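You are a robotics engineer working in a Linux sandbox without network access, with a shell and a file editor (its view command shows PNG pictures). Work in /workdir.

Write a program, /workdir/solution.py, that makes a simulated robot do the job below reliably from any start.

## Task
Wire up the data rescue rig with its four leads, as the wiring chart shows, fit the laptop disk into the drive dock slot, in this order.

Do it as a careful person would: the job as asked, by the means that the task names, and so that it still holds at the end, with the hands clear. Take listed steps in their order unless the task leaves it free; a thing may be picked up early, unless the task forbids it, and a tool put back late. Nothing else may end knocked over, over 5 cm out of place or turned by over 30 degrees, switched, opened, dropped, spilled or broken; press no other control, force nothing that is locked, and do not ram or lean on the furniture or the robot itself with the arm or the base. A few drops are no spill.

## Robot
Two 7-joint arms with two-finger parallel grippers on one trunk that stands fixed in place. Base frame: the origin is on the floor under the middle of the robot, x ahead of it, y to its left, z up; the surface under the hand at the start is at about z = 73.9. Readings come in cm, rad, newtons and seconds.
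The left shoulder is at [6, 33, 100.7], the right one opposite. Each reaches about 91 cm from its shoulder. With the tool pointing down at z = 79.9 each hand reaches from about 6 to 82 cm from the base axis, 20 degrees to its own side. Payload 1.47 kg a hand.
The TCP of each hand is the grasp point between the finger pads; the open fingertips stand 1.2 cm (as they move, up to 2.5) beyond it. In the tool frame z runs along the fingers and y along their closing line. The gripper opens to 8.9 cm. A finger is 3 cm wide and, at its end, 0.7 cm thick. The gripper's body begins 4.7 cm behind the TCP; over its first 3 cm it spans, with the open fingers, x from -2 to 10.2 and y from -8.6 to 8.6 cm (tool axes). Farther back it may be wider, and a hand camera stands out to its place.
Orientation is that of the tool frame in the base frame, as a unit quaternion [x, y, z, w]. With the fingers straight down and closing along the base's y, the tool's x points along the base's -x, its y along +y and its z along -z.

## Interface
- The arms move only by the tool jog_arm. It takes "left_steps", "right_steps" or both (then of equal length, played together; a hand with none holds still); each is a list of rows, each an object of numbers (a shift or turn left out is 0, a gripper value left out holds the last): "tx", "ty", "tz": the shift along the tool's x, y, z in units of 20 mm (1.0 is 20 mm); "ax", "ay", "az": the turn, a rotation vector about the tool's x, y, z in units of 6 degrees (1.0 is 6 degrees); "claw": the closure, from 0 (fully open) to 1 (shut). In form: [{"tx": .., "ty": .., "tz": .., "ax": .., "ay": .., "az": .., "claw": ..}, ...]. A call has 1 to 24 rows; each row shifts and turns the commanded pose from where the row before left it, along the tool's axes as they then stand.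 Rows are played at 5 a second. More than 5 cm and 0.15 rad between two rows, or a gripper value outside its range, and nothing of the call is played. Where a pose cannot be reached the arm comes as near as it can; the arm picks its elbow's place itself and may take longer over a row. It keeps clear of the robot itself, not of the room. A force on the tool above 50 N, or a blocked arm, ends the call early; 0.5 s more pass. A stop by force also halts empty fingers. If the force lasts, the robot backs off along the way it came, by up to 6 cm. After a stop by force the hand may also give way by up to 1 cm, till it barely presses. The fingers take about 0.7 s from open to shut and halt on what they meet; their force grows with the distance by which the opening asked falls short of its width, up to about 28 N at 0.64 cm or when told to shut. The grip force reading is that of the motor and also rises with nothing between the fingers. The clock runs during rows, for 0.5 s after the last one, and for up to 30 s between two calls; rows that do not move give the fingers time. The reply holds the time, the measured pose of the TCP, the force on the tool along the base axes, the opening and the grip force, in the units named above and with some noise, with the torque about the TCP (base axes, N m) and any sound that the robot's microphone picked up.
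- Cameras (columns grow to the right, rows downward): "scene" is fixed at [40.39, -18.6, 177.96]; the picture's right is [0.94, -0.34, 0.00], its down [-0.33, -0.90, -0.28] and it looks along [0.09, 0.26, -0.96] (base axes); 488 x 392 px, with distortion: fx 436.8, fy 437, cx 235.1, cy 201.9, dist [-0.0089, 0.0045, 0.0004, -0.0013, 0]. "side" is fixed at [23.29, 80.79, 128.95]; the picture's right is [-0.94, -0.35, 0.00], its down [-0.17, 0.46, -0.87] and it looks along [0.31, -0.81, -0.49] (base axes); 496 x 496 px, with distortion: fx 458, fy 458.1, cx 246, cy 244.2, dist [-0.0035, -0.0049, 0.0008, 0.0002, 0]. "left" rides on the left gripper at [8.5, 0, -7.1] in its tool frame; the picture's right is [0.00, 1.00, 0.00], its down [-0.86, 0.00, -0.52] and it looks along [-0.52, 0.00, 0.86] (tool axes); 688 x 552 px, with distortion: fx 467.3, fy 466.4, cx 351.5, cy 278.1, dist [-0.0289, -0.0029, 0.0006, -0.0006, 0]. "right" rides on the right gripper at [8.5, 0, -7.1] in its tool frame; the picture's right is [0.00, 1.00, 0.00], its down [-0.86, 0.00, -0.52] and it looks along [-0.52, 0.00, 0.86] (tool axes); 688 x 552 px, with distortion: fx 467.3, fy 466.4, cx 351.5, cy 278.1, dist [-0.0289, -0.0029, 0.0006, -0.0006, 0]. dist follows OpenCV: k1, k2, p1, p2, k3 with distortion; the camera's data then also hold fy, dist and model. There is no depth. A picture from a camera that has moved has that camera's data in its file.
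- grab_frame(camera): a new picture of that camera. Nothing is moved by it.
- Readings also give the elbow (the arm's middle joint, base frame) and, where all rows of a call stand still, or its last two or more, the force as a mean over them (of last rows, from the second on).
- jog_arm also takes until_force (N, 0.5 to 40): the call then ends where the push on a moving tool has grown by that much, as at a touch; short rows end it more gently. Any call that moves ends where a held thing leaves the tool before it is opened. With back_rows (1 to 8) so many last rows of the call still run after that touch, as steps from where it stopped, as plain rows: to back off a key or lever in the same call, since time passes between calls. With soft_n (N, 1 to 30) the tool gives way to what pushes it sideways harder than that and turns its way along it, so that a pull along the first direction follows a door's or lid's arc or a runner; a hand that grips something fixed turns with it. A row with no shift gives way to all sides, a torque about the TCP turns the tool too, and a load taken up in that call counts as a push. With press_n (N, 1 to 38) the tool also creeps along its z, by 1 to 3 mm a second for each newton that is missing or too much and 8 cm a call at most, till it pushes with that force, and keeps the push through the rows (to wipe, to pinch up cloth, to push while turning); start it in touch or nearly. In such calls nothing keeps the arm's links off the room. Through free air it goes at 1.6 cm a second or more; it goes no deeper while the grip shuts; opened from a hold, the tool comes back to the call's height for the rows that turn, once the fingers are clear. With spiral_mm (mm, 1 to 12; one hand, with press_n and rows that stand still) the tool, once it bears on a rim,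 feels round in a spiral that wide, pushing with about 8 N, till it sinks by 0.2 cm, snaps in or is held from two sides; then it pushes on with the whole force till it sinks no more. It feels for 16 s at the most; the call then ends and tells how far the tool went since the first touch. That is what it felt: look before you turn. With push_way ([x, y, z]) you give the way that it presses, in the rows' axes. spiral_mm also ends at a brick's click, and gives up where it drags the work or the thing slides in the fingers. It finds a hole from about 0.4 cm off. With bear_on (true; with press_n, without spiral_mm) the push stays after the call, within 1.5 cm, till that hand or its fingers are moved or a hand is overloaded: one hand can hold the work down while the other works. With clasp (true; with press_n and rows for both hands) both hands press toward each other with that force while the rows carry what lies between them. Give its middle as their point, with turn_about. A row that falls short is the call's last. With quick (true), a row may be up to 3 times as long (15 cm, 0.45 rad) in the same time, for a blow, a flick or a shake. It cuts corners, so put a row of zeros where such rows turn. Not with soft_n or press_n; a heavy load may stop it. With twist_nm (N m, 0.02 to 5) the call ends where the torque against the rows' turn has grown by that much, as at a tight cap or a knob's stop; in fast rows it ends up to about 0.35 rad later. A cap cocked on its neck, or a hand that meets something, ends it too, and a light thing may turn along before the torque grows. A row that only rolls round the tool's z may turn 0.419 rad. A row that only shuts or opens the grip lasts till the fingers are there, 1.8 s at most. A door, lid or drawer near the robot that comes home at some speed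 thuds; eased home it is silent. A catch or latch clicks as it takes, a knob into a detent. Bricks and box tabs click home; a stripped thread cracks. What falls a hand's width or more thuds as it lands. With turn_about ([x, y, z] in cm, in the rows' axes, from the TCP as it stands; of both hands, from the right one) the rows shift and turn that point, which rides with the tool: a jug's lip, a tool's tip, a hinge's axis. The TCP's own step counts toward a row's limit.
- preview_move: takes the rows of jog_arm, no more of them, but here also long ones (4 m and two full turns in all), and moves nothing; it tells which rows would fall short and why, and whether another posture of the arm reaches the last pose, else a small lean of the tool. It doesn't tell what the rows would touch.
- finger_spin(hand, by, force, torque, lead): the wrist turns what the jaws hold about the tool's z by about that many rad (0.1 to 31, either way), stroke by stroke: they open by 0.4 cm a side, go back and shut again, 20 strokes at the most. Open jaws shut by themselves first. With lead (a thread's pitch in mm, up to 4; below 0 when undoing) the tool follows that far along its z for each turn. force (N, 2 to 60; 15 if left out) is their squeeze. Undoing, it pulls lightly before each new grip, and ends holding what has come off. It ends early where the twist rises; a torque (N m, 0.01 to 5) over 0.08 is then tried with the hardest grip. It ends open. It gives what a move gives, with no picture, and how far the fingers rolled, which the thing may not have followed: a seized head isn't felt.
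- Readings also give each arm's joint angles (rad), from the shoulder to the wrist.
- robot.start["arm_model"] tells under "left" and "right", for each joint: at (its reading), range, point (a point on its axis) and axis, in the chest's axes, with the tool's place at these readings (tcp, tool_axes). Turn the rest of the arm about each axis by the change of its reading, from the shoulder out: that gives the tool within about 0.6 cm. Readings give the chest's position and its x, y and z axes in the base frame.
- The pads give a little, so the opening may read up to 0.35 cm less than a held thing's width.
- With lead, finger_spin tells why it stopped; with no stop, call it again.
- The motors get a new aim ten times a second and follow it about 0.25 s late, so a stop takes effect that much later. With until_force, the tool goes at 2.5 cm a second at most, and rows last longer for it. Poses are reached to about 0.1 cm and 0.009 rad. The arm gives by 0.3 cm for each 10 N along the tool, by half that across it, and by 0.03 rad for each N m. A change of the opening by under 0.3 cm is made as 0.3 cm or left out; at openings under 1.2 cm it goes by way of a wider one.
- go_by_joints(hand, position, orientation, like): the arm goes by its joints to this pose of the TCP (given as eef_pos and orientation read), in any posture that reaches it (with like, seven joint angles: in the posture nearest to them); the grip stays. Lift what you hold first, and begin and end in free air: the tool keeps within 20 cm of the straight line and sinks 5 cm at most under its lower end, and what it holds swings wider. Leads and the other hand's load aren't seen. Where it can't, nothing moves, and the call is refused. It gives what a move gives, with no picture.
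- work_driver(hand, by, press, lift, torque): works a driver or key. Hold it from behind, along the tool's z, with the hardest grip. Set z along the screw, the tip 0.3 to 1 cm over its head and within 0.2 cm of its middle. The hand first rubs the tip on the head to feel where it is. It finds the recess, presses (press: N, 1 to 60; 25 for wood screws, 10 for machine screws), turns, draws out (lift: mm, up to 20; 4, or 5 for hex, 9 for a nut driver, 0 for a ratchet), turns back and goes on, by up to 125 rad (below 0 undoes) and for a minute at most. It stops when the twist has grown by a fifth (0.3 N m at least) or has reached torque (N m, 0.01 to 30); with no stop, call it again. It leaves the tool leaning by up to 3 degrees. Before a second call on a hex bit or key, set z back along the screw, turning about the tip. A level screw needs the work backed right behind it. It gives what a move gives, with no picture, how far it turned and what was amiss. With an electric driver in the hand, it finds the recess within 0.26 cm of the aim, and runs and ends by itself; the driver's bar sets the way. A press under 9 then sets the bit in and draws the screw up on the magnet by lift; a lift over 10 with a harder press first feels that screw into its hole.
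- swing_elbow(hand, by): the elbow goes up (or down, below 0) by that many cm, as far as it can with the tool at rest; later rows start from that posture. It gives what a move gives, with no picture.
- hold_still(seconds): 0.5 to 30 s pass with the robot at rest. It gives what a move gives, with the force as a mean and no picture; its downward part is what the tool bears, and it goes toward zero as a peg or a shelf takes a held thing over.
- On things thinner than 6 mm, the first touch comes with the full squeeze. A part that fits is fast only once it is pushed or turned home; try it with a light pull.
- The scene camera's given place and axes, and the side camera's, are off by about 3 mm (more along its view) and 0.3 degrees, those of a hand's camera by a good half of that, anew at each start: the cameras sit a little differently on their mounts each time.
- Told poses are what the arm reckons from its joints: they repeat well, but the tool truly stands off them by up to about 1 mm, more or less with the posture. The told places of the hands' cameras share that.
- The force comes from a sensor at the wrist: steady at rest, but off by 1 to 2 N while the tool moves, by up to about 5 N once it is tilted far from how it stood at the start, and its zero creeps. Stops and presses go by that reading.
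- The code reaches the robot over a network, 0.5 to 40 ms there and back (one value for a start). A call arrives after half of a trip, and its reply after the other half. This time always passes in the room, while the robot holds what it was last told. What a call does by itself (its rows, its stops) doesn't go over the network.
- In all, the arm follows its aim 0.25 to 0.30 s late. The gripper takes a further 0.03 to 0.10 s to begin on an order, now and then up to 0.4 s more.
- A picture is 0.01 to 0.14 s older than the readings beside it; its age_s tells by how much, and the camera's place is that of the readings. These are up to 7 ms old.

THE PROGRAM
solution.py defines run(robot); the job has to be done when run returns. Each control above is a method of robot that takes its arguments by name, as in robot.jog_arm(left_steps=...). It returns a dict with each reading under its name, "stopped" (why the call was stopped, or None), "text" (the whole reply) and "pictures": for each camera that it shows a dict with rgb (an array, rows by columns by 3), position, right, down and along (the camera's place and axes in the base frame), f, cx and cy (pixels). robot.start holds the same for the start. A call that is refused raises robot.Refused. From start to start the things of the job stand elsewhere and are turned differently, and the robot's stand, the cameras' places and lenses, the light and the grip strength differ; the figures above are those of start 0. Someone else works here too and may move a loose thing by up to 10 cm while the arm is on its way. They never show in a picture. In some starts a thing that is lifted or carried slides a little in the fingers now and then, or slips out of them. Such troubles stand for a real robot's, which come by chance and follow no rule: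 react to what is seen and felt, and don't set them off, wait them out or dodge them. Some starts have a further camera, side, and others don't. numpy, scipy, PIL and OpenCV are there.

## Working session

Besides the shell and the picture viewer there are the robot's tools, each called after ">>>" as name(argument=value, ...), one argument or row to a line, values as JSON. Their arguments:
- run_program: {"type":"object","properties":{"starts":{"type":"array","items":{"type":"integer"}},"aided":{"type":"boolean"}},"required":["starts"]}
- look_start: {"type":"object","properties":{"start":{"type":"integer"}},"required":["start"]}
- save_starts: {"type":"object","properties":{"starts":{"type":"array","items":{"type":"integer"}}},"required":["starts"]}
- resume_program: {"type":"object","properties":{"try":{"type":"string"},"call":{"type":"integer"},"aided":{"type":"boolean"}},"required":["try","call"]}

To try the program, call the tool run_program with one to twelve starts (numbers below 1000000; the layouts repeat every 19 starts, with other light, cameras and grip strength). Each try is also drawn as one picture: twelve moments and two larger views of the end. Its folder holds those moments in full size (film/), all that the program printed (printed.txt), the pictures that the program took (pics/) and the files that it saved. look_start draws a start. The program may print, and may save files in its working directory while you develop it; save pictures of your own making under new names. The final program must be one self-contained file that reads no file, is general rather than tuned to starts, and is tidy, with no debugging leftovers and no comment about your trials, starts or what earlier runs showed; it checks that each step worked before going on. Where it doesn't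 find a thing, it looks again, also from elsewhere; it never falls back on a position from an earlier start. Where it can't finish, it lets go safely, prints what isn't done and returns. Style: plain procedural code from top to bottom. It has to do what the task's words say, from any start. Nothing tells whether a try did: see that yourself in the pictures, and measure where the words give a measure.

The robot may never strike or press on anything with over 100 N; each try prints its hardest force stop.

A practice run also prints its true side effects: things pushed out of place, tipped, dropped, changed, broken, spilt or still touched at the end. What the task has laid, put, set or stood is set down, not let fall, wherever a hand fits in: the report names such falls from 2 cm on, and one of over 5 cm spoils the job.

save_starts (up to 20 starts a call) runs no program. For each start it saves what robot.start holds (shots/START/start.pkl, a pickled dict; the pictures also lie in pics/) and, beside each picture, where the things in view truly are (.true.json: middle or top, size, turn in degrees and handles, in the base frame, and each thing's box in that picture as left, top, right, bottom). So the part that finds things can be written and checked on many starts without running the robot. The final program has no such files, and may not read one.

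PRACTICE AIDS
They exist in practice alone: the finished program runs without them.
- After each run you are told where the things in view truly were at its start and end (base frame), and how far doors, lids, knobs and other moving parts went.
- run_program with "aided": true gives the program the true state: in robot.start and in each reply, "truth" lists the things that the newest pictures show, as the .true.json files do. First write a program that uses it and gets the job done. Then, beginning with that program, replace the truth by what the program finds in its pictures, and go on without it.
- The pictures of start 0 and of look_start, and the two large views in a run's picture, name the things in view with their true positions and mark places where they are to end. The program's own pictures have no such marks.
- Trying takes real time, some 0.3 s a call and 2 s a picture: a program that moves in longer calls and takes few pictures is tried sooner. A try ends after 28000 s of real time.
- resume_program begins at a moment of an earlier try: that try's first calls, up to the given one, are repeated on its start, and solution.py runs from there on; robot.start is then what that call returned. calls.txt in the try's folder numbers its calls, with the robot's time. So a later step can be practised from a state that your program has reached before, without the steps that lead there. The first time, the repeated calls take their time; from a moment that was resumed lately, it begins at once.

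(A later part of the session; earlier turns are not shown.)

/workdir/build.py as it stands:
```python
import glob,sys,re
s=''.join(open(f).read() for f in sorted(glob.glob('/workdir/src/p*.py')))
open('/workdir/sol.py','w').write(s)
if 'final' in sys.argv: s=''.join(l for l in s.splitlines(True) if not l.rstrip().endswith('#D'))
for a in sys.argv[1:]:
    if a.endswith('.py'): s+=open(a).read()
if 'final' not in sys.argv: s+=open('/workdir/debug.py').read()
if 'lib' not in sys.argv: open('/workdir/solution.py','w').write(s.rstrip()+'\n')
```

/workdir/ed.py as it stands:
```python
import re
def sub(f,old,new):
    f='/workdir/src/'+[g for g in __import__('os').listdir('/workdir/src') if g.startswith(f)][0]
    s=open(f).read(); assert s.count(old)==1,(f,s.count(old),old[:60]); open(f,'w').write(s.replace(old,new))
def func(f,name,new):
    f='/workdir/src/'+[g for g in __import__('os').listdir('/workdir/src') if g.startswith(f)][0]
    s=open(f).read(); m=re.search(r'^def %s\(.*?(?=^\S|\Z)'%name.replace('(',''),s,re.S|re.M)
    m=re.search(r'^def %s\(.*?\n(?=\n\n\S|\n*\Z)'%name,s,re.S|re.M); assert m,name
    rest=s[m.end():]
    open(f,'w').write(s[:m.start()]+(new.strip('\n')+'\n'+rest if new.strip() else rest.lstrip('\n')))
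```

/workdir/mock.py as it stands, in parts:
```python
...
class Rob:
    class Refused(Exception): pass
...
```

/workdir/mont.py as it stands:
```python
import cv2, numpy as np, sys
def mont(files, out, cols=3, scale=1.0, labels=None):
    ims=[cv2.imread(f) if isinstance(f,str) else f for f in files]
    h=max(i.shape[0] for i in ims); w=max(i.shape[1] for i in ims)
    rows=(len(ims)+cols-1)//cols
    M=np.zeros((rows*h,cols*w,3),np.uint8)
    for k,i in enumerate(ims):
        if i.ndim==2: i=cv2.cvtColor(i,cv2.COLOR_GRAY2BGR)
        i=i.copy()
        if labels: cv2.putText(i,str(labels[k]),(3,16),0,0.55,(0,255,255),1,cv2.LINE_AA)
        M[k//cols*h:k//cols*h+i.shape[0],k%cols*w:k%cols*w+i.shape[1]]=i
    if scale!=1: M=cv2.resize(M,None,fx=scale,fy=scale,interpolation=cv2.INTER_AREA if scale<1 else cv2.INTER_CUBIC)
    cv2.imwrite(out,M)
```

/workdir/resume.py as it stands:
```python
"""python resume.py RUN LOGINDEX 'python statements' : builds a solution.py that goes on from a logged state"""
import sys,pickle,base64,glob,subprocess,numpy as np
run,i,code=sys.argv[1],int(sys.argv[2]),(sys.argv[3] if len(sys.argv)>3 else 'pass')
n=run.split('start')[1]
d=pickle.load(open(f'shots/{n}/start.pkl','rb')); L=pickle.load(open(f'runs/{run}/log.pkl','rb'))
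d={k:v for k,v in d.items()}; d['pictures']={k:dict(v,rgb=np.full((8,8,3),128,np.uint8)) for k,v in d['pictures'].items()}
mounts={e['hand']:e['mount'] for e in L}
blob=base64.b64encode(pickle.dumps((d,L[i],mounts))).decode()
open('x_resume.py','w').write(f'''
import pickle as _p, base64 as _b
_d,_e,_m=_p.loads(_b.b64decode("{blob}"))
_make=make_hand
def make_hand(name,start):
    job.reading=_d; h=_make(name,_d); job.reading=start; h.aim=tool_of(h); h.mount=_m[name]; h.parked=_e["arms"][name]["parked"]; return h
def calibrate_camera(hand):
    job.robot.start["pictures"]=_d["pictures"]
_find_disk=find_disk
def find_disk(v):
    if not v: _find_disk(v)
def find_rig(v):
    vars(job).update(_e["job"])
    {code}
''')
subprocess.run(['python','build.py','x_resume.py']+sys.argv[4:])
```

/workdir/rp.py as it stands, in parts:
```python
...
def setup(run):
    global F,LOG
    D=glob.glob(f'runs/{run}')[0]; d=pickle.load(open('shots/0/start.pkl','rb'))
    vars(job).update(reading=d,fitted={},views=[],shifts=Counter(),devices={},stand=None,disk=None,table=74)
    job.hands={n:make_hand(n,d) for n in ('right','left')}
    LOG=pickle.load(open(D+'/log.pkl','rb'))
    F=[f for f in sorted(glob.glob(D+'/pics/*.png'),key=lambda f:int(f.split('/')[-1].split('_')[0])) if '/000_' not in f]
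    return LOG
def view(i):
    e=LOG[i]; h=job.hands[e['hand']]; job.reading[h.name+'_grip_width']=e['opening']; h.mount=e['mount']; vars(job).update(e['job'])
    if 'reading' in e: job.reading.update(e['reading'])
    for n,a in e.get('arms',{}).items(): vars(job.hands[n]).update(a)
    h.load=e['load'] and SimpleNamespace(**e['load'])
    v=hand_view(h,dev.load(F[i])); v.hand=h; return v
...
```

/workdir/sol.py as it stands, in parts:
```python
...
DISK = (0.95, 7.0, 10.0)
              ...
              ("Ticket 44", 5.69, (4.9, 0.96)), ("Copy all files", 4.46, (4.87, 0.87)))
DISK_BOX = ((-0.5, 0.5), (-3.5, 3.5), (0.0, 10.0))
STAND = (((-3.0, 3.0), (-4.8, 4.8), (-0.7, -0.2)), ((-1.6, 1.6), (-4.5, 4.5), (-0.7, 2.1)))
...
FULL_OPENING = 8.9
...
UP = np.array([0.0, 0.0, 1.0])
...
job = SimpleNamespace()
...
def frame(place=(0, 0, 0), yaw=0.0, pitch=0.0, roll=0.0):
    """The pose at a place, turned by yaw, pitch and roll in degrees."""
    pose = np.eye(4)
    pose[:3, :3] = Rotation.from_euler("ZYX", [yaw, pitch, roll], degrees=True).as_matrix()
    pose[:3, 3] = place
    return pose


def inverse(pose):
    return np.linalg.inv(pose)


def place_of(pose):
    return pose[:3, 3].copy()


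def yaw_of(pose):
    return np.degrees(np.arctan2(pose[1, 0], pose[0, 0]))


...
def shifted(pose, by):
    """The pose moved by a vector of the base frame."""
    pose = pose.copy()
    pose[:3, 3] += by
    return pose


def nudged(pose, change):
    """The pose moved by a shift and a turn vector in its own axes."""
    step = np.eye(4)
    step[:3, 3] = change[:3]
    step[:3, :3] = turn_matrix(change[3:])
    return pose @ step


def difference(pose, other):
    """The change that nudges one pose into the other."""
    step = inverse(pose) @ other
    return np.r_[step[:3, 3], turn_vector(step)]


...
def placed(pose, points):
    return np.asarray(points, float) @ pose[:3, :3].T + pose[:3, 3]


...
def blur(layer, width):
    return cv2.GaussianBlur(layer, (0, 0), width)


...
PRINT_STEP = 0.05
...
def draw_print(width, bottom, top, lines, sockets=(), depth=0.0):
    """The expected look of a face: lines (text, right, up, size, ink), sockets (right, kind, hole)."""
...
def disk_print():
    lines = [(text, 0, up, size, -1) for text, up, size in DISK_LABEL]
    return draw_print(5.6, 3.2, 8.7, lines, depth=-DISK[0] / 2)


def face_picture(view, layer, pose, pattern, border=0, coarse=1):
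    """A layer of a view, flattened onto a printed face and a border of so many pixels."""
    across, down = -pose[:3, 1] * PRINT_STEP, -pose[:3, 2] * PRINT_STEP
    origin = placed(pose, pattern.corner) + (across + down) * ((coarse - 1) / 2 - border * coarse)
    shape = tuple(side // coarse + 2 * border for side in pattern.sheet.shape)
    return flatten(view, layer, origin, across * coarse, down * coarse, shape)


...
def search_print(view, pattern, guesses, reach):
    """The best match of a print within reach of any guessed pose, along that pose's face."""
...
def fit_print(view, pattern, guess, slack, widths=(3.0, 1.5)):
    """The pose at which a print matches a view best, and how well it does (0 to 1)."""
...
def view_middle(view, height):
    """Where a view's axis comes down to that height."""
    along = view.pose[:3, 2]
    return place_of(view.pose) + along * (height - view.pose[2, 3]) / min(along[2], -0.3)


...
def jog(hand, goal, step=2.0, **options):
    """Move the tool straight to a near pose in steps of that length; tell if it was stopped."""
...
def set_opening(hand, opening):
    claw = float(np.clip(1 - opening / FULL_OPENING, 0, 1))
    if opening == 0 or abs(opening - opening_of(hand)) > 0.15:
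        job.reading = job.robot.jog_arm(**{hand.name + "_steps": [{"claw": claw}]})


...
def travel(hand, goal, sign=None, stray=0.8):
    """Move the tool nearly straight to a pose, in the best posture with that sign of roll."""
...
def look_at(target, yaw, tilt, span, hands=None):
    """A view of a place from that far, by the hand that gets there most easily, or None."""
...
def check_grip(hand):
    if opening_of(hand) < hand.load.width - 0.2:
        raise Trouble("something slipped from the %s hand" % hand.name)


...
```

```bash
cd /workdir && grep grab_frame runs/020_start84/calls.txt | sed -n '66,68p'; cat > x_drop.tpl <<'E'

def wire_up(): pass
_seat=seat_disk
def seat_disk(hand, slot):
    if job.shifts["dropped"]: return _seat(hand, slot)
    job.shifts["dropped"]=1
    load = hand.load
    jog(hand, shifted(hand.aim, UP * (job.table + 9.7 - (hand.aim @ load.hold)[2, 3])), step=1.0)
    goal=shifted(slot, UP * (job.table + 9.7 - slot[2, 3])) @ inverse(load.hold)
    travel(hand, nudged(hand.aim, FRAC*difference(hand.aim, goal)), stray=0.5)
    set_opening(hand, FULL_OPENING); job.robot.hold_still(seconds=1); set_opening(hand, 0)
    if PEEK:
        hand.load=None
        p=place_of(hand.aim); p[2]=job.table
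        look_at(p, yaw_of(job.rig), -15, 36)
        raise job.robot.Refused("peek")
    check_grip(hand)
E
cat > drop.sh <<'E'
#!/bin/bash
# drop.sh run index frac peek
sed "s/FRAC/$3/; s/PEEK/$4/" x_drop.tpl > x_drop.py; python resume.py $1 $2 pass x_drop.py
E
chmod +x drop.sh
```

```text
457 582.2 s grab_frame
462 588.6 s grab_frame
466 594.2 s grab_frame
```

>>> save_starts(
  starts=[84,79,81],
)

```text
shots/84: start.pkl, pics/000_scene.true.json, pics/000_right.true.json, pics/000_left.true.json, pics/000_side.true.json
shots/79: start.pkl, pics/000_scene.true.json, pics/000_right.true.json, pics/000_left.true.json, pics/000_side.true.json
shots/81: start.pkl, pics/000_scene.true.json, pics/000_right.true.json, pics/000_left.true.json, pics/000_side.true.json
```

```bash
cd /workdir && ./drop.sh 020_start84 65 0.25 True
```

```text
(no output)
```

>>> resume_program(
  try="020_start84",
  call=457,
)

```text
start 84: the program ran to its end; ended at 611 s after 20 calls; force stops 0; side effects: none; picture: runs/022_start84/film.png
truly, at the start (base frame, cm): red power lead middle [45.8, 17.2, 74.3]; red power plug middle [56.6, 19.0, 74.6], turned -94.0 degrees; red power plug middle [56.3, 14.1, 74.6], turned -94.0 degrees; blue data lead middle [41.2, 4.3, 74.3]; blue data plug middle [49.3, 11.7, 74.5], turned -61.0 degrees; blue data plug middle [51.8, 7.3, 74.5], turned -61.0 degrees; yellow network lead middle [43.4, -18.5, 74.3]; yellow network plug middle [54.4, -17.4, 74.7], turned -98.0 degrees; yellow network plug middle [53.8, -22.4, 74.7], turned -98.0 degrees; black video lead middle [38.2, -30.5, 74.3]; black video plug middle [51.7, -26.1, 74.6], turned -93.0 degrees; black video plug middle [51.3, -36.1, 74.6], turned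 -93.0 degrees; laptop disk middle [49.1, 36.7, 79.7], turned 18.0 degrees; drive dock slot top [67.3, 14.1, 78.4], turned -91.0 degrees; drive stand middle [49.1, 36.7, 75.4], turned 18.0 degrees
truly, at the end (base frame, cm): red power lead middle [50.8, 22.7, 76.5]; red power plug middle [61.0, 28.2, 78.5], turned -91.0 degrees; red power plug middle [60.9, 17.0, 78.5], turned -90.0 degrees; blue data lead middle [50.5, 6.5, 76.6]; blue data plug middle [60.8, 11.4, 78.5], turned -90.0 degrees; blue data plug middle [60.7, 1.5, 78.5], turned -91.0 degrees; yellow network lead middle [50.4, -19.8, 76.4]; yellow network plug middle [60.7, -14.1, 78.5], turned -90.0 degrees; yellow network plug middle [60.6, -25.8, 78.5], turned -91.0 degrees; black video lead middle [50.1, -24.7, 76.5]; black video plug middle [60.5, -8.9, 78.5], turned -90.0 degrees; black video plug middle [60.2, -40.8, 78.5], turned -91.0 degrees; laptop disk middle [49.0, 36.7, 79.7], turned 18.0 degrees; drive dock slot top [67.3, 14.1, 78.4], turned -91.0 degrees; drive stand middle [49.0, 36.7, 75.4], turned 18.0 degrees; return label middle [48.4, 58.9, 81.6], turned -91.0 degrees
```

```bash
cd /workdir && ./drop.sh 020_start84 65 0.06 True
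```

```text
(no output)
```

>>> resume_program(
  try="020_start84",
  call=457,
)

```text
start 84: the program ran to its end; ended at 612 s after 21 calls; force stops 0; side effects: none; picture: runs/023_start84/film.png
truly, at the start (base frame, cm): red power lead middle [45.8, 17.2, 74.3]; red power plug middle [56.6, 19.0, 74.6], turned -94.0 degrees; red power plug middle [56.3, 14.1, 74.6], turned -94.0 degrees; blue data lead middle [41.2, 4.3, 74.3]; blue data plug middle [49.3, 11.7, 74.5], turned -61.0 degrees; blue data plug middle [51.8, 7.3, 74.5], turned -61.0 degrees; yellow network lead middle [43.4, -18.5, 74.3]; yellow network plug middle [54.4, -17.4, 74.7], turned -98.0 degrees; yellow network plug middle [53.8, -22.4, 74.7], turned -98.0 degrees; black video lead middle [38.2, -30.5, 74.3]; black video plug middle [51.7, -26.1, 74.6], turned -93.0 degrees; black video plug middle [51.3, -36.1, 74.6], turned -93.0 degrees; laptop disk middle [49.1, 36.7, 79.7], turned 18.0 degrees; drive dock slot top [67.3, 14.1, 78.4], turned -91.0 degrees; drive stand middle [49.1, 36.7, 75.4], turned 18.0 degrees
truly, at the end (base frame, cm): red power lead middle [51.1, 22.7, 76.0]; red power plug middle [61.0, 28.2, 78.4], turned -91.0 degrees; red power plug middle [60.9, 17.0, 78.5], turned -90.0 degrees; blue data lead middle [50.5, 6.5, 76.6]; blue data plug middle [60.8, 11.4, 78.5], turned -90.0 degrees; blue data plug middle [60.7, 1.5, 78.5], turned -91.0 degrees; yellow network lead middle [50.4, -19.8, 76.4]; yellow network plug middle [60.7, -14.1, 78.5], turned -90.0 degrees; yellow network plug middle [60.6, -25.8, 78.5], turned -91.0 degrees; black video lead middle [50.1, -24.7, 76.5]; black video plug middle [60.5, -8.9,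 78.5], turned -90.0 degrees; black video plug middle [60.2, -40.8, 78.5], turned -91.0 degrees; laptop disk middle [50.7, 26.0, 75.5], turned 27.0 degrees; drive dock slot top [67.3, 14.1, 78.4], turned -91.0 degrees; drive stand middle [49.0, 36.6, 75.4], turned 18.0 degrees; return label middle [48.4, 58.9, 81.6], turned -91.0 degrees
```

```bash
cd /workdir && ./drop.sh 020_start84 65 0.5 True
```

```text
(no output)
```

>>> resume_program(
  try="020_start84",
  call=457,
)

```text
start 84: the program ran to its end; ended at 616 s after 23 calls; force stops 0; side effects: none; picture: runs/024_start84/film.png
truly, at the start (base frame, cm): red power lead middle [45.8, 17.2, 74.3]; red power plug middle [56.6, 19.0, 74.6], turned -94.0 degrees; red power plug middle [56.3, 14.1, 74.6], turned -94.0 degrees; blue data lead middle [41.2, 4.3, 74.3]; blue data plug middle [49.3, 11.7, 74.5], turned -61.0 degrees; blue data plug middle [51.8, 7.3, 74.5], turned -61.0 degrees; yellow network lead middle [43.4, -18.5, 74.3]; yellow network plug middle [54.4, -17.4, 74.7], turned -98.0 degrees; yellow network plug middle [53.8, -22.4, 74.7], turned -98.0 degrees; black video lead middle [38.2, -30.5, 74.3]; black video plug middle [51.7, -26.1, 74.6], turned -93.0 degrees; black video plug middle [51.3, -36.1, 74.6], turned -93.0 degrees; laptop disk middle [49.1, 36.7, 79.7], turned 18.0 degrees; drive dock slot top [67.3, 14.1, 78.4], turned -91.0 degrees; drive stand middle [49.1, 36.7, 75.4], turned 18.0 degrees
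truly, at the end (base frame, cm): red power lead middle [50.8, 22.7, 76.5]; red power plug middle [61.0, 28.2, 78.5], turned -91.0 degrees; red power plug middle [60.9, 17.0, 78.5], turned -90.0 degrees; blue data lead middle [50.5, 6.5, 76.6]; blue data plug middle [60.8, 11.4, 78.5], turned -90.0 degrees; blue data plug middle [60.7, 1.5, 78.5], turned -91.0 degrees; yellow network lead middle [50.4, -19.8, 76.4]; yellow network plug middle [60.7, -14.1, 78.5], turned -90.0 degrees; yellow network plug middle [60.6, -25.8, 78.5], turned -91.0 degrees; black video lead middle [50.1, -24.7, 76.5]; black video plug middle [60.5, -8.9, 78.5], turned -90.0 degrees; black video plug middle [60.2, -40.8, 78.5], turned -91.0 degrees; laptop disk middle [58.4, 25.5, 79.0], turned -36.0 degrees; drive dock slot top [67.3, 14.1, 78.4], turned -91.0 degrees; drive stand middle [49.0, 36.7, 75.4], turned 18.0 degrees; return label middle [48.4, 58.9, 81.6], turned -91.0 degrees
```

```bash
cd /workdir && ./drop.sh 020_start84 65 0.85 True
```

```text
(no output)
```

>>> resume_program(
  try="020_start84",
  call=457,
)

```text
start 84: the program ran to its end; ended at 615 s after 22 calls; force stops 0; side effects: none; picture: runs/025_start84/film.png
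truly, at the start (base frame, cm): red power lead middle [45.8, 17.2, 74.3]; red power plug middle [56.6, 19.0, 74.6], turned -94.0 degrees; red power plug middle [56.3, 14.1, 74.6], turned -94.0 degrees; blue data lead middle [41.2, 4.3, 74.3]; blue data plug middle [49.3, 11.7, 74.5], turned -61.0 degrees; blue data plug middle [51.8, 7.3, 74.5], turned -61.0 degrees; yellow network lead middle [43.4, -18.5, 74.3]; yellow network plug middle [54.4, -17.4, 74.7], turned -98.0 degrees; yellow network plug middle [53.8, -22.4, 74.7], turned -98.0 degrees; black video lead middle [38.2, -30.5, 74.3]; black video plug middle [51.7, -26.1, 74.6], turned -93.0 degrees; black video plug middle [51.3, -36.1, 74.6], turned -93.0 degrees; laptop disk middle [49.1, 36.7, 79.7], turned 18.0 degrees; drive dock slot top [67.3, 14.1, 78.4], turned -91.0 degrees; drive stand middle [49.1, 36.7, 75.4], turned 18.0 degrees
truly, at the end (base frame, cm): red power lead middle [50.8, 22.7, 76.3]; red power plug middle [61.0, 28.2, 78.5], turned -91.0 degrees; red power plug middle [60.8, 17.0, 78.4], turned -90.0 degrees; blue data lead middle [50.5, 6.5, 76.6]; blue data plug middle [60.8, 11.4, 78.5], turned -90.0 degrees; blue data plug middle [60.7, 1.5, 78.5], turned -91.0 degrees; yellow network lead middle [50.4, -19.8, 76.4]; yellow network plug middle [60.7, -14.1, 78.5], turned -90.0 degrees; yellow network plug middle [60.6, -25.8, 78.5], turned -91.0 degrees; black video lead middle [50.1, -24.7, 76.5]; black video plug middle [60.5, -8.9, 78.5], turned -90.0 degrees; black video plug middle [60.2, -40.8, 78.5], turned -91.0 degrees; laptop disk middle [56.0, 20.5, 74.5], turned -92.0 degrees; drive dock slot top [67.3, 14.1, 78.4], turned -91.0 degrees; drive stand middle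 [49.1, 36.7, 75.4], turned 18.0 degrees; return label middle [48.4, 58.9, 81.6], turned -91.0 degrees
```

```bash
cd /workdir && python -c "
from mont import mont;import glob,cv2
R=sorted(glob.glob('runs/*'))[-4:];print(R)
mont([cv2.imread(sorted(glob.glob(r+'/pics/*.png'))[-1])[::-1,::-1] for r in R]+[sorted(glob.glob(r+'/film/*'))[-1] for r in R],'v/a.png',4,.7)"
```

```text
['runs/022_start84', 'runs/023_start84', 'runs/024_start84', 'runs/025_start84']
```

View /workdir/v/a.png

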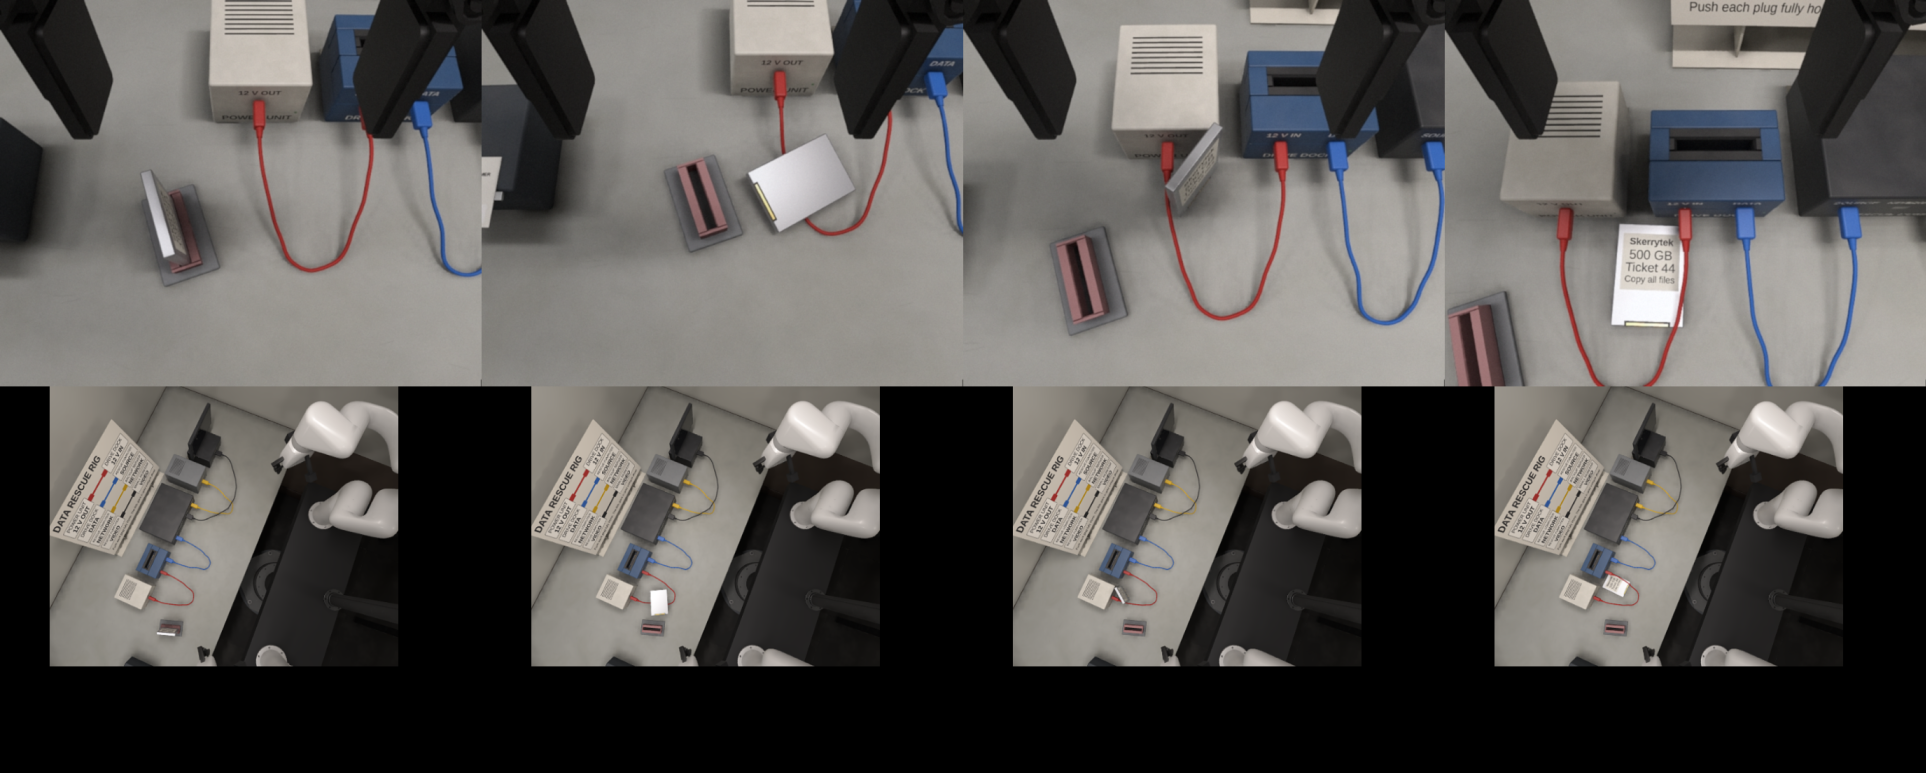

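```bash
cd /workdir && sed -n 76,200p src/p1_vision.py; python -c "
import pickle,numpy as np;d=pickle.load(open('shots/0/start.pkl','rb'));print(np.array(d['arm_model']['left']['range']).T)"
```

```text
def draw_print(width, bottom, top, lines, sockets=(), depth=0.0):
    """The expected look of a face: lines (text, right, up, size, ink), sockets (right, kind, hole)."""
    fine = PRINT_STEP / 5
    shape = round((top - bottom) / PRINT_STEP), round(width / PRINT_STEP)
    sheet = np.zeros((5 * shape[0], 5 * shape[1]), np.float32)
    for text, right, up, size, ink in lines:
        word = cv2.resize(lettering(text), (round(size[0] / fine), round(size[1] / fine)))
        row = round((top - up) / fine - word.shape[0] / 2)
        column = round((right + width / 2) / fine - word.shape[1] / 2)
        sheet[row:row + word.shape[0], column:column + word.shape[1]] += ink * word
    ups, rights = np.mgrid[:sheet.shape[0], :sheet.shape[1]] * fine + fine / 2
    for right, kind, hole in sockets:
        sideways, upward = np.abs(rights - width / 2 - right), np.abs(top - ups - SOCKET_HEIGHT)
        wide, high = PLUGS[kind].rim
        outside = (np.hypot(sideways, upward) - wide / 2 if kind == "red"
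                   else np.maximum(sideways - wide / 2, upward - high / 2))
        sheet[outside < 0.03] = hole + 1
        sheet[outside < -0.03] = hole
    return SimpleNamespace(sheet=cv2.resize(sheet, shape[::-1], interpolation=cv2.INTER_AREA),
                           corner=(depth, (width - PRINT_STEP) / 2, top - PRINT_STEP / 2))


@lru_cache(None)
def device_print(name):
    device = DEVICES[name]
    ink = -1 if name == "POWER UNIT" else 1
    hole = {"POWER UNIT": -1.0, "BACKUP SERVER": -0.75}.get(name, -0.15)
    lines = [(name, 0, NAME_HEIGHT, device.name, ink)]
    lines += [(text, right, LABEL_HEIGHT, size, ink)
              for text, (right, _, size) in device.sockets.items()]
    return draw_print(device.case[1] - 0.6, 0.5, 7.0, lines,
                      [(right, kind, hole) for right, kind, _ in device.sockets.values()])


def socket_print(socket):
    """The part of a device's print right round one socket (device, label)."""
    name, label = socket
    whole = device_print(name)
    depth, left, top = whole.corner
    row = round((top - SOCKET_HEIGHT - 1.0) / PRINT_STEP)
    column = round((left + DEVICES[name].sockets[label][0] - 1.4) / PRINT_STEP)
    return SimpleNamespace(sheet=whole.sheet[row:row + 40, column:column + 56],
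                           corner=(depth, left - column * PRINT_STEP, top - row * PRINT_STEP))


@lru_cache(None)
def disk_print():
    lines = [(text, 0, up, size, -1) for text, up, size in DISK_LABEL]
    return draw_print(5.6, 3.2, 8.7, lines, depth=-DISK[0] / 2)


def face_picture(view, layer, pose, pattern, border=0, coarse=1):
    """A layer of a view, flattened onto a printed face and a border of so many pixels."""
    across, down = -pose[:3, 1] * PRINT_STEP, -pose[:3, 2] * PRINT_STEP
    origin = placed(pose, pattern.corner) + (across + down) * ((coarse - 1) / 2 - border * coarse)
    shape = tuple(side // coarse + 2 * border for side in pattern.sheet.shape)
    return flatten(view, layer, origin, across * coarse, down * coarse, shape)


def detail(layer, seen, width):
    """The strokes of about that width in the seen part of a layer, at even contrast."""
    def smooth(values, by):
        return blur(values * seen, by) / (blur(seen, by) + 1e-3)
    strokes = (smooth(layer, width) - smooth(layer, 2.5 * width)) * seen
    power = smooth(strokes ** 2, 4 * width)
    return strokes / np.sqrt(power + 0.3 * (power * seen).sum() / (seen.sum() + 1) + 1e-9)


def search_print(view, pattern, guesses, reach):
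    """The best match of a print within reach of any guessed pose, along that pose's face."""
    coarse = 2
    rows, columns = (side // coarse for side in pattern.sheet.shape)
    sheet = cv2.resize(pattern.sheet, (columns, rows), interpolation=cv2.INTER_AREA)
    wanted = detail(sheet, np.ones_like(sheet), 1.3)
    border = round(reach / PRINT_STEP / coarse)
    best = -1.0, guesses[0]
    for pose in guesses:
        seen = (face_picture(view, view.open * 255, pose, pattern, border, coarse) == 255)
        found = detail(face_picture(view, view.grey, pose, pattern, border, coarse),
                       seen.astype(np.float32), 1.3)
        power = cv2.matchTemplate(found ** 2, np.ones_like(wanted), cv2.TM_CCORR)
        full = (wanted ** 2).sum()
        match = cv2.matchTemplate(found, wanted, cv2.TM_CCORR) / np.sqrt(
            full * np.maximum(power, 0.3 * full))
        _, score, _, (column, row) = cv2.minMaxLoc(match)
        if score > best[0]:
            offset = np.array([0, border - column, border - row]) * PRINT_STEP * coarse
            best = score, pose @ frame(offset)
    return best


def fit_print(view, pattern, guess, slack, widths=(3.0, 1.5)):
    """The pose at which a print matches a view best, and how well it does (0 to 1)."""
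    change, score = np.zeros(6), 0.0
    for width in widths:
        seen = face_picture(view, view.open * 255, nudged(guess, change), pattern) == 255
        seen = cv2.erode(seen.astype(np.float32), disc(5))
        model = detail(pattern.sheet, seen, width).ravel()
        if model @ model < 100:
            return guess, 0.0

        def residuals(trial):
            face = face_picture(view, view.grey, nudged(guess, trial), pattern)
            found = detail(face, seen, width).ravel()
            return (found * np.linalg.norm(model) / (np.linalg.norm(found) + 1e-9) - model) / 5

        for _ in range(12):
            before, change = change, improve(change, residuals, slack)
            if np.abs((change - before) * [1, 1, 1, 5, 5, 5]).max() < 0.003:
                break
        score = 1 - 12.5 * (residuals(change) ** 2).sum() / (model @ model)
    return nudged(guess, change), score


# ----------------------------------------------------------------------------------------
# Finding things by their outline
# ----------------------------------------------------------------------------------------

def outline(view, pose, parts, covers):
    """Points (own frame) along the outline of convex parts, with outward picture normals."""
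    solids = list(parts) + list(covers)
    pixels = [project(view, placed(pose, solid)).astype(np.float32) for solid in solids]
    rings = [cv2.convexHull(some, returnPoints=False).ravel() for some in pixels]
    points, normals = [], []
[[-3.05433 -2.02458 -3.05433 -0.05236 -3.05433 -1.65806 -3.05433]
 [ 3.05433  2.05949  3.05433  3.15905  3.05433  3.10669  3.05433]]
```

```bash
cd /workdir && cat > t16.py <<'E'
from rp import *
import rp
def last(run):
    setup(run); n=len(rp.LOG); rp.F=rp.F[-n:]; return view(n-1)
if __name__=='__main__':
  ims=[]
  for run,c,yaw in (('023*',(50.7,26,75.5),-63),('025*',(56,20.5,74.5),-2)):
    v=last(run); pose=frame(c,yaw,90)@frame((0,0,-5))
    pat=SimpleNamespace(sheet=np.zeros((240,180)),corner=(-.475,4.475,10.975))
    f=face_picture(v,v.rgb,pose,pat); print(f[120,90],f[5,5],f[213,90])
    im=cv2.resize((f[:,:,::-1]/1.8*255).clip(0,255).astype(np.uint8),None,fx=3,fy=3,interpolation=cv2.INTER_CUBIC)
    for y in range(0,720,60):
        for x in range(30,540,60): cv2.circle(im,(x,y),1,(0,0,255),-1)
    ims.append(im)
  mont(ims,'v/a.png',2,1)
E
python t16.py
```

```text
[1.36 1.37 1.43] [1.06 1.06 1.07] [1.3  1.29 1.03]
[1.34 1.33 1.31] [0.47 0.47 0.45] [1.43 1.47 1.37]
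```

View /workdir/v/a.png

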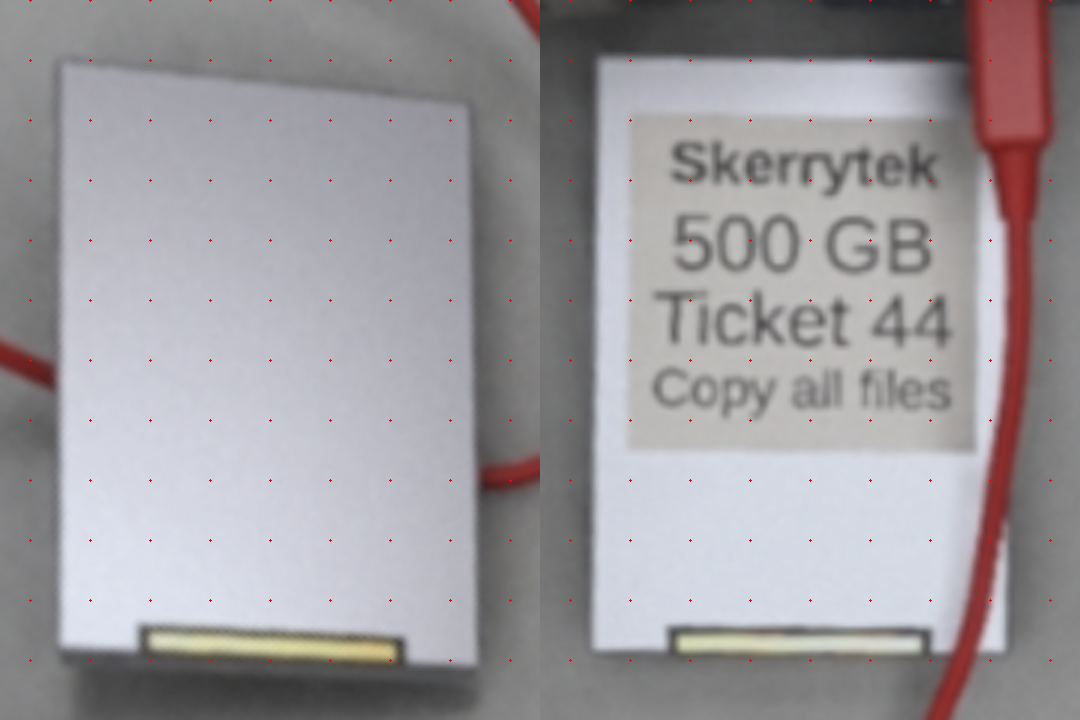

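```bash
cd /workdir && cat > e3.py <<'E'
from ed import *
sub('p0','DISK_BOX =','CONTACTS = (4.3, 0.4)\nDISK_BOX =')
sub('p1','''def face_picture(''','''@lru_cache(None)
def rim_print():
    """The edges that the disk's plain side shows: its outline and the frame of its contacts."""
    pattern = draw_print(DISK[1] + 2, -1, DISK[2] + 1, (), depth=-DISK[0] / 2)
    for wide, high in (np.array(DISK[1:]) - 0.06, CONTACTS):
        ends = (np.array(pattern.corner[1:]) - [(wide / 2, high), (-wide / 2, 0.03)]) / PRINT_STEP
        cv2.rectangle(pattern.sheet, *ends.round().astype(int).tolist(), 1.0, 3)
    return pattern


def edges_of(view):
    """A view of the edges in a view, whichever of their sides is the brighter."""
    slope = np.hypot(*np.gradient(np.log(blur(view.grey, 1.2) + 0.1)))
    return SimpleNamespace(**{**vars(view), "grey": blur(slope / (slope + 0.03), 1.0)})


def face_picture(''')
sub('p1','''def search_print(view, pattern, guesses, reach):
    """The best match of a print within reach of any guessed pose, along that pose's face."""
    coarse = 2
''','''def search_print(view, pattern, guesses, reach, coarse=2):
    """The best match of a print within reach of any guessed pose, along that pose's face."""
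''')
E
python e3.py; python build.py lib; cat > t17.py <<'E'
from t16 import *
import time
def disk_in(view, place, yaw):
    middle = frame((0, 0, DISK[2] / 2))
    lying = [frame(place + UP * height, turn, 90) @ inverse(middle) for height in (0.5, 2.5, 8) for turn in range(0, 360, 8)]
    upright = [frame(place, yaw + turn) @ frame((depth, 0, 0)) for turn in range(-56, 57, 8) for depth in range(-9, 10, 2)]
    out=[]
    t=time.time()
    s,pose=search_print(view,disk_print(),lying+upright,15,3)
    pose,score=fit_print(view,disk_print(),pose,[2,2,2,.3,.3,.3],(5,3,1.5)); out.append((s,score,pose))
    e=edges_of(view)
    s,pose=search_print(e,rim_print(),lying,15,5)
    for turn in (0,180):
        p,score=fit_print(e,rim_print(),pose@middle@frame(roll=turn)@inverse(middle),[2,2,2,.3,.3,.3],(7,4,2)); out.append((s,score,p))
    print(round(time.time()-t,1),end=' ')
    return out
if __name__=='__main__':
  ims=[]
  for run in sys.argv[1:]:
    v=last(run+'*'); place=view_middle(v,job.table)
    o=disk_in(v,place,yaw_of(v.tool))
    print(run,[(round(s,2),round(float(c),2),placed(p,(0,0,5)).round(1)) for s,c,p in o])
    p=max(o,key=lambda x:x[1])[2]; print('    ',p[2,:3])
    pts=placed(p,[(-.47,y,z) for y in np.linspace(-3.5,3.5,15) for z in (0,.4,10)]+[(-.47,y,z) for z in np.linspace(0,10,21) for y in (-3.5,3.5)])
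    ims.append(pic(v,z=1,pts=pts))
  mont(ims,'v/a.png',4,.7)
E
python t17.py 022 023 024 025
```

```text
3.3 022 [(0.53, 0.19, array([48.1, 34.3, 89.8])), (0.53, 0.47, array([70.7, 28.9, 73.8])), (0.53, 0.51, array([68.7, 28.7, 76.4]))]
     [-1.   -0.   -0.04]
3.1 023 [(0.44, 0.06, array([46.5, 40.3, 58.9])), (0.68, 0.74, array([51. , 25.9, 74.5])), (0.68, 0.62, array([50.9, 26. , 74.7]))]
     [-0.98  0.21 -0.04]
3.3 024 [(0.48, 0.18, array([49. , 29.5, 88.4])), (0.57, 0.36, array([66.8, 27.9, 78.2])), (0.57, 0.37, array([70.9, 27.5, 71.6]))]
     [-0.92  0.33  0.18]
3.3 025 [(0.82, 0.8, array([56.1, 20.7, 74.9])), (0.59, 0.27, array([56. , 20.7, 75.4])), (0.59, 0.29, array([56.1, 20.6, 75. ]))]
     [-0.96  0.16  0.24]
```

```bash
cd /workdir && ls && wc -l src/*.py && cat build.py && cat ed.py && cat sm.py
```

```text
ba.pkl
ba.py
build.py
debug.py
dev.py
drop.sh
e1.py
e2.py
e3.py
ed.py
kin.py
lib0.py
lib1.py
mock.py
mont.py
pics
planes.pkl
pr.sh
pv.py
resume.py
rp.py
runs
shots
show.py
sm.py
sol.py
sol_old.py
solution.py
src
src_011
src_012
src_013
src_020
start0
sweep.py
t1.py
t10.py
t11.py
t12.py
t13.py
t14.py
t15.py
t16.py
t17.py
t2.py
t3.py
t4.py
t5.py
t6.py
t7.py
t8.py
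t9.py
t_arm.py
t_disk.py
t_disk2.py
t_lay.py
t_mount.py
t_mount2.py
t_plugs.py
t_print.py
v
x_disk.py
x_drop.py
x_drop.tpl
x_resume.py
  191 src/p0_facts.py
  320 src/p1_vision.py
  215 src/p2_find.py
  345 src/p3_arms.py
  134 src/p4_survey.py
  234 src/p5_plan.py
  338 src/p6_leads.py
  129 src/p7_disk.py
 1906 total
import glob,sys,re
s=''.join(open(f).read() for f in sorted(glob.glob('/workdir/src/p*.py')))
open('/workdir/sol.py','w').write(s)
if 'final' in sys.argv: s=''.join(l for l in s.splitlines(True) if not l.rstrip().endswith('#D'))
for a in sys.argv[1:]:
    if a.endswith('.py'): s+=open(a).read()
if 'final' not in sys.argv: s+=open('/workdir/debug.py').read()
if 'lib' not in sys.argv: open('/workdir/solution.py','w').write(s.rstrip()+'\n')
import re
def sub(f,old,new):
    f='/workdir/src/'+[g for g in __import__('os').listdir('/workdir/src') if g.startswith(f)][0]
    s=open(f).read(); assert s.count(old)==1,(f,s.count(old),old[:60]); open(f,'w').write(s.replace(old,new))
def func(f,name,new):
    f='/workdir/src/'+[g for g in __import__('os').listdir('/workdir/src') if g.startswith(f)][0]
    s=open(f).read(); m=re.search(r'^def %s\(.*?(?=^\S|\Z)'%name.replace('(',''),s,re.S|re.M)
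    m=re.search(r'^def %s\(.*?\n(?=\n\n\S|\n*\Z)'%name,s,re.S|re.M); assert m,name
    rest=s[m.end():]
    open(f,'w').write(s[:m.start()]+(new.strip('\n')+'\n'+rest if new.strip() else rest.lstrip('\n')))
import sys,glob,re
for D in sorted(glob.glob(f'/workdir/runs/{sys.argv[1]}*')):
    o=D.split('_')[-1]+': '
    for l in open(D+'/printed.txt'):
        l=re.sub(r'#\d+','',l).rstrip()
        if m:=re.match(r"(\d+) MOVE (\w+) (.*)",l): o+=f" {m[2][:3]}>{'-' if m[3]=='None' else m[3][2]}"
        elif m:=re.match(r"  grasp (\w)\w+ (\S+) \((\S+), (\S+), (\S+), \S+ (\d+).*\) (\w+)",l): o+=f"{m[1]}"+('' if m[7]=='True' and m[5]=='0' and int(m[6])<3 else f"[{m[3]},{m[4]},{m[5]},{m[6]}{'' if m[7]=='True' else ' aside'}]")
        elif 'snap' in l: o+='(%d)'%max(int(x) for x in re.findall(r':(-?\d+)',l))
        elif m:=re.match(r"  gripped above (\S+) excess (\S+)",l): o+='' if float(m[1])<.3 and abs(float(m[2]))<.1 else '{%s %s}'%(m[1],m[2])
        elif 'blocked' in l: o+='B'
        elif ' end ' in l: o+='E'
        elif re.search('Note|Not done|Stopped|STOP|SOUND|early|Error|END|docked|jog short|stop |by jog|REFUSED|pull|give way|cable',l): o+=' <'+l.strip()[:90]+'>'
        elif m:=re.match(r'(( -?\d\.\d\d){3,})',l): o+=' chk %.2f'%max(map(float,m[1].split()))
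    print(o+'\n')
```

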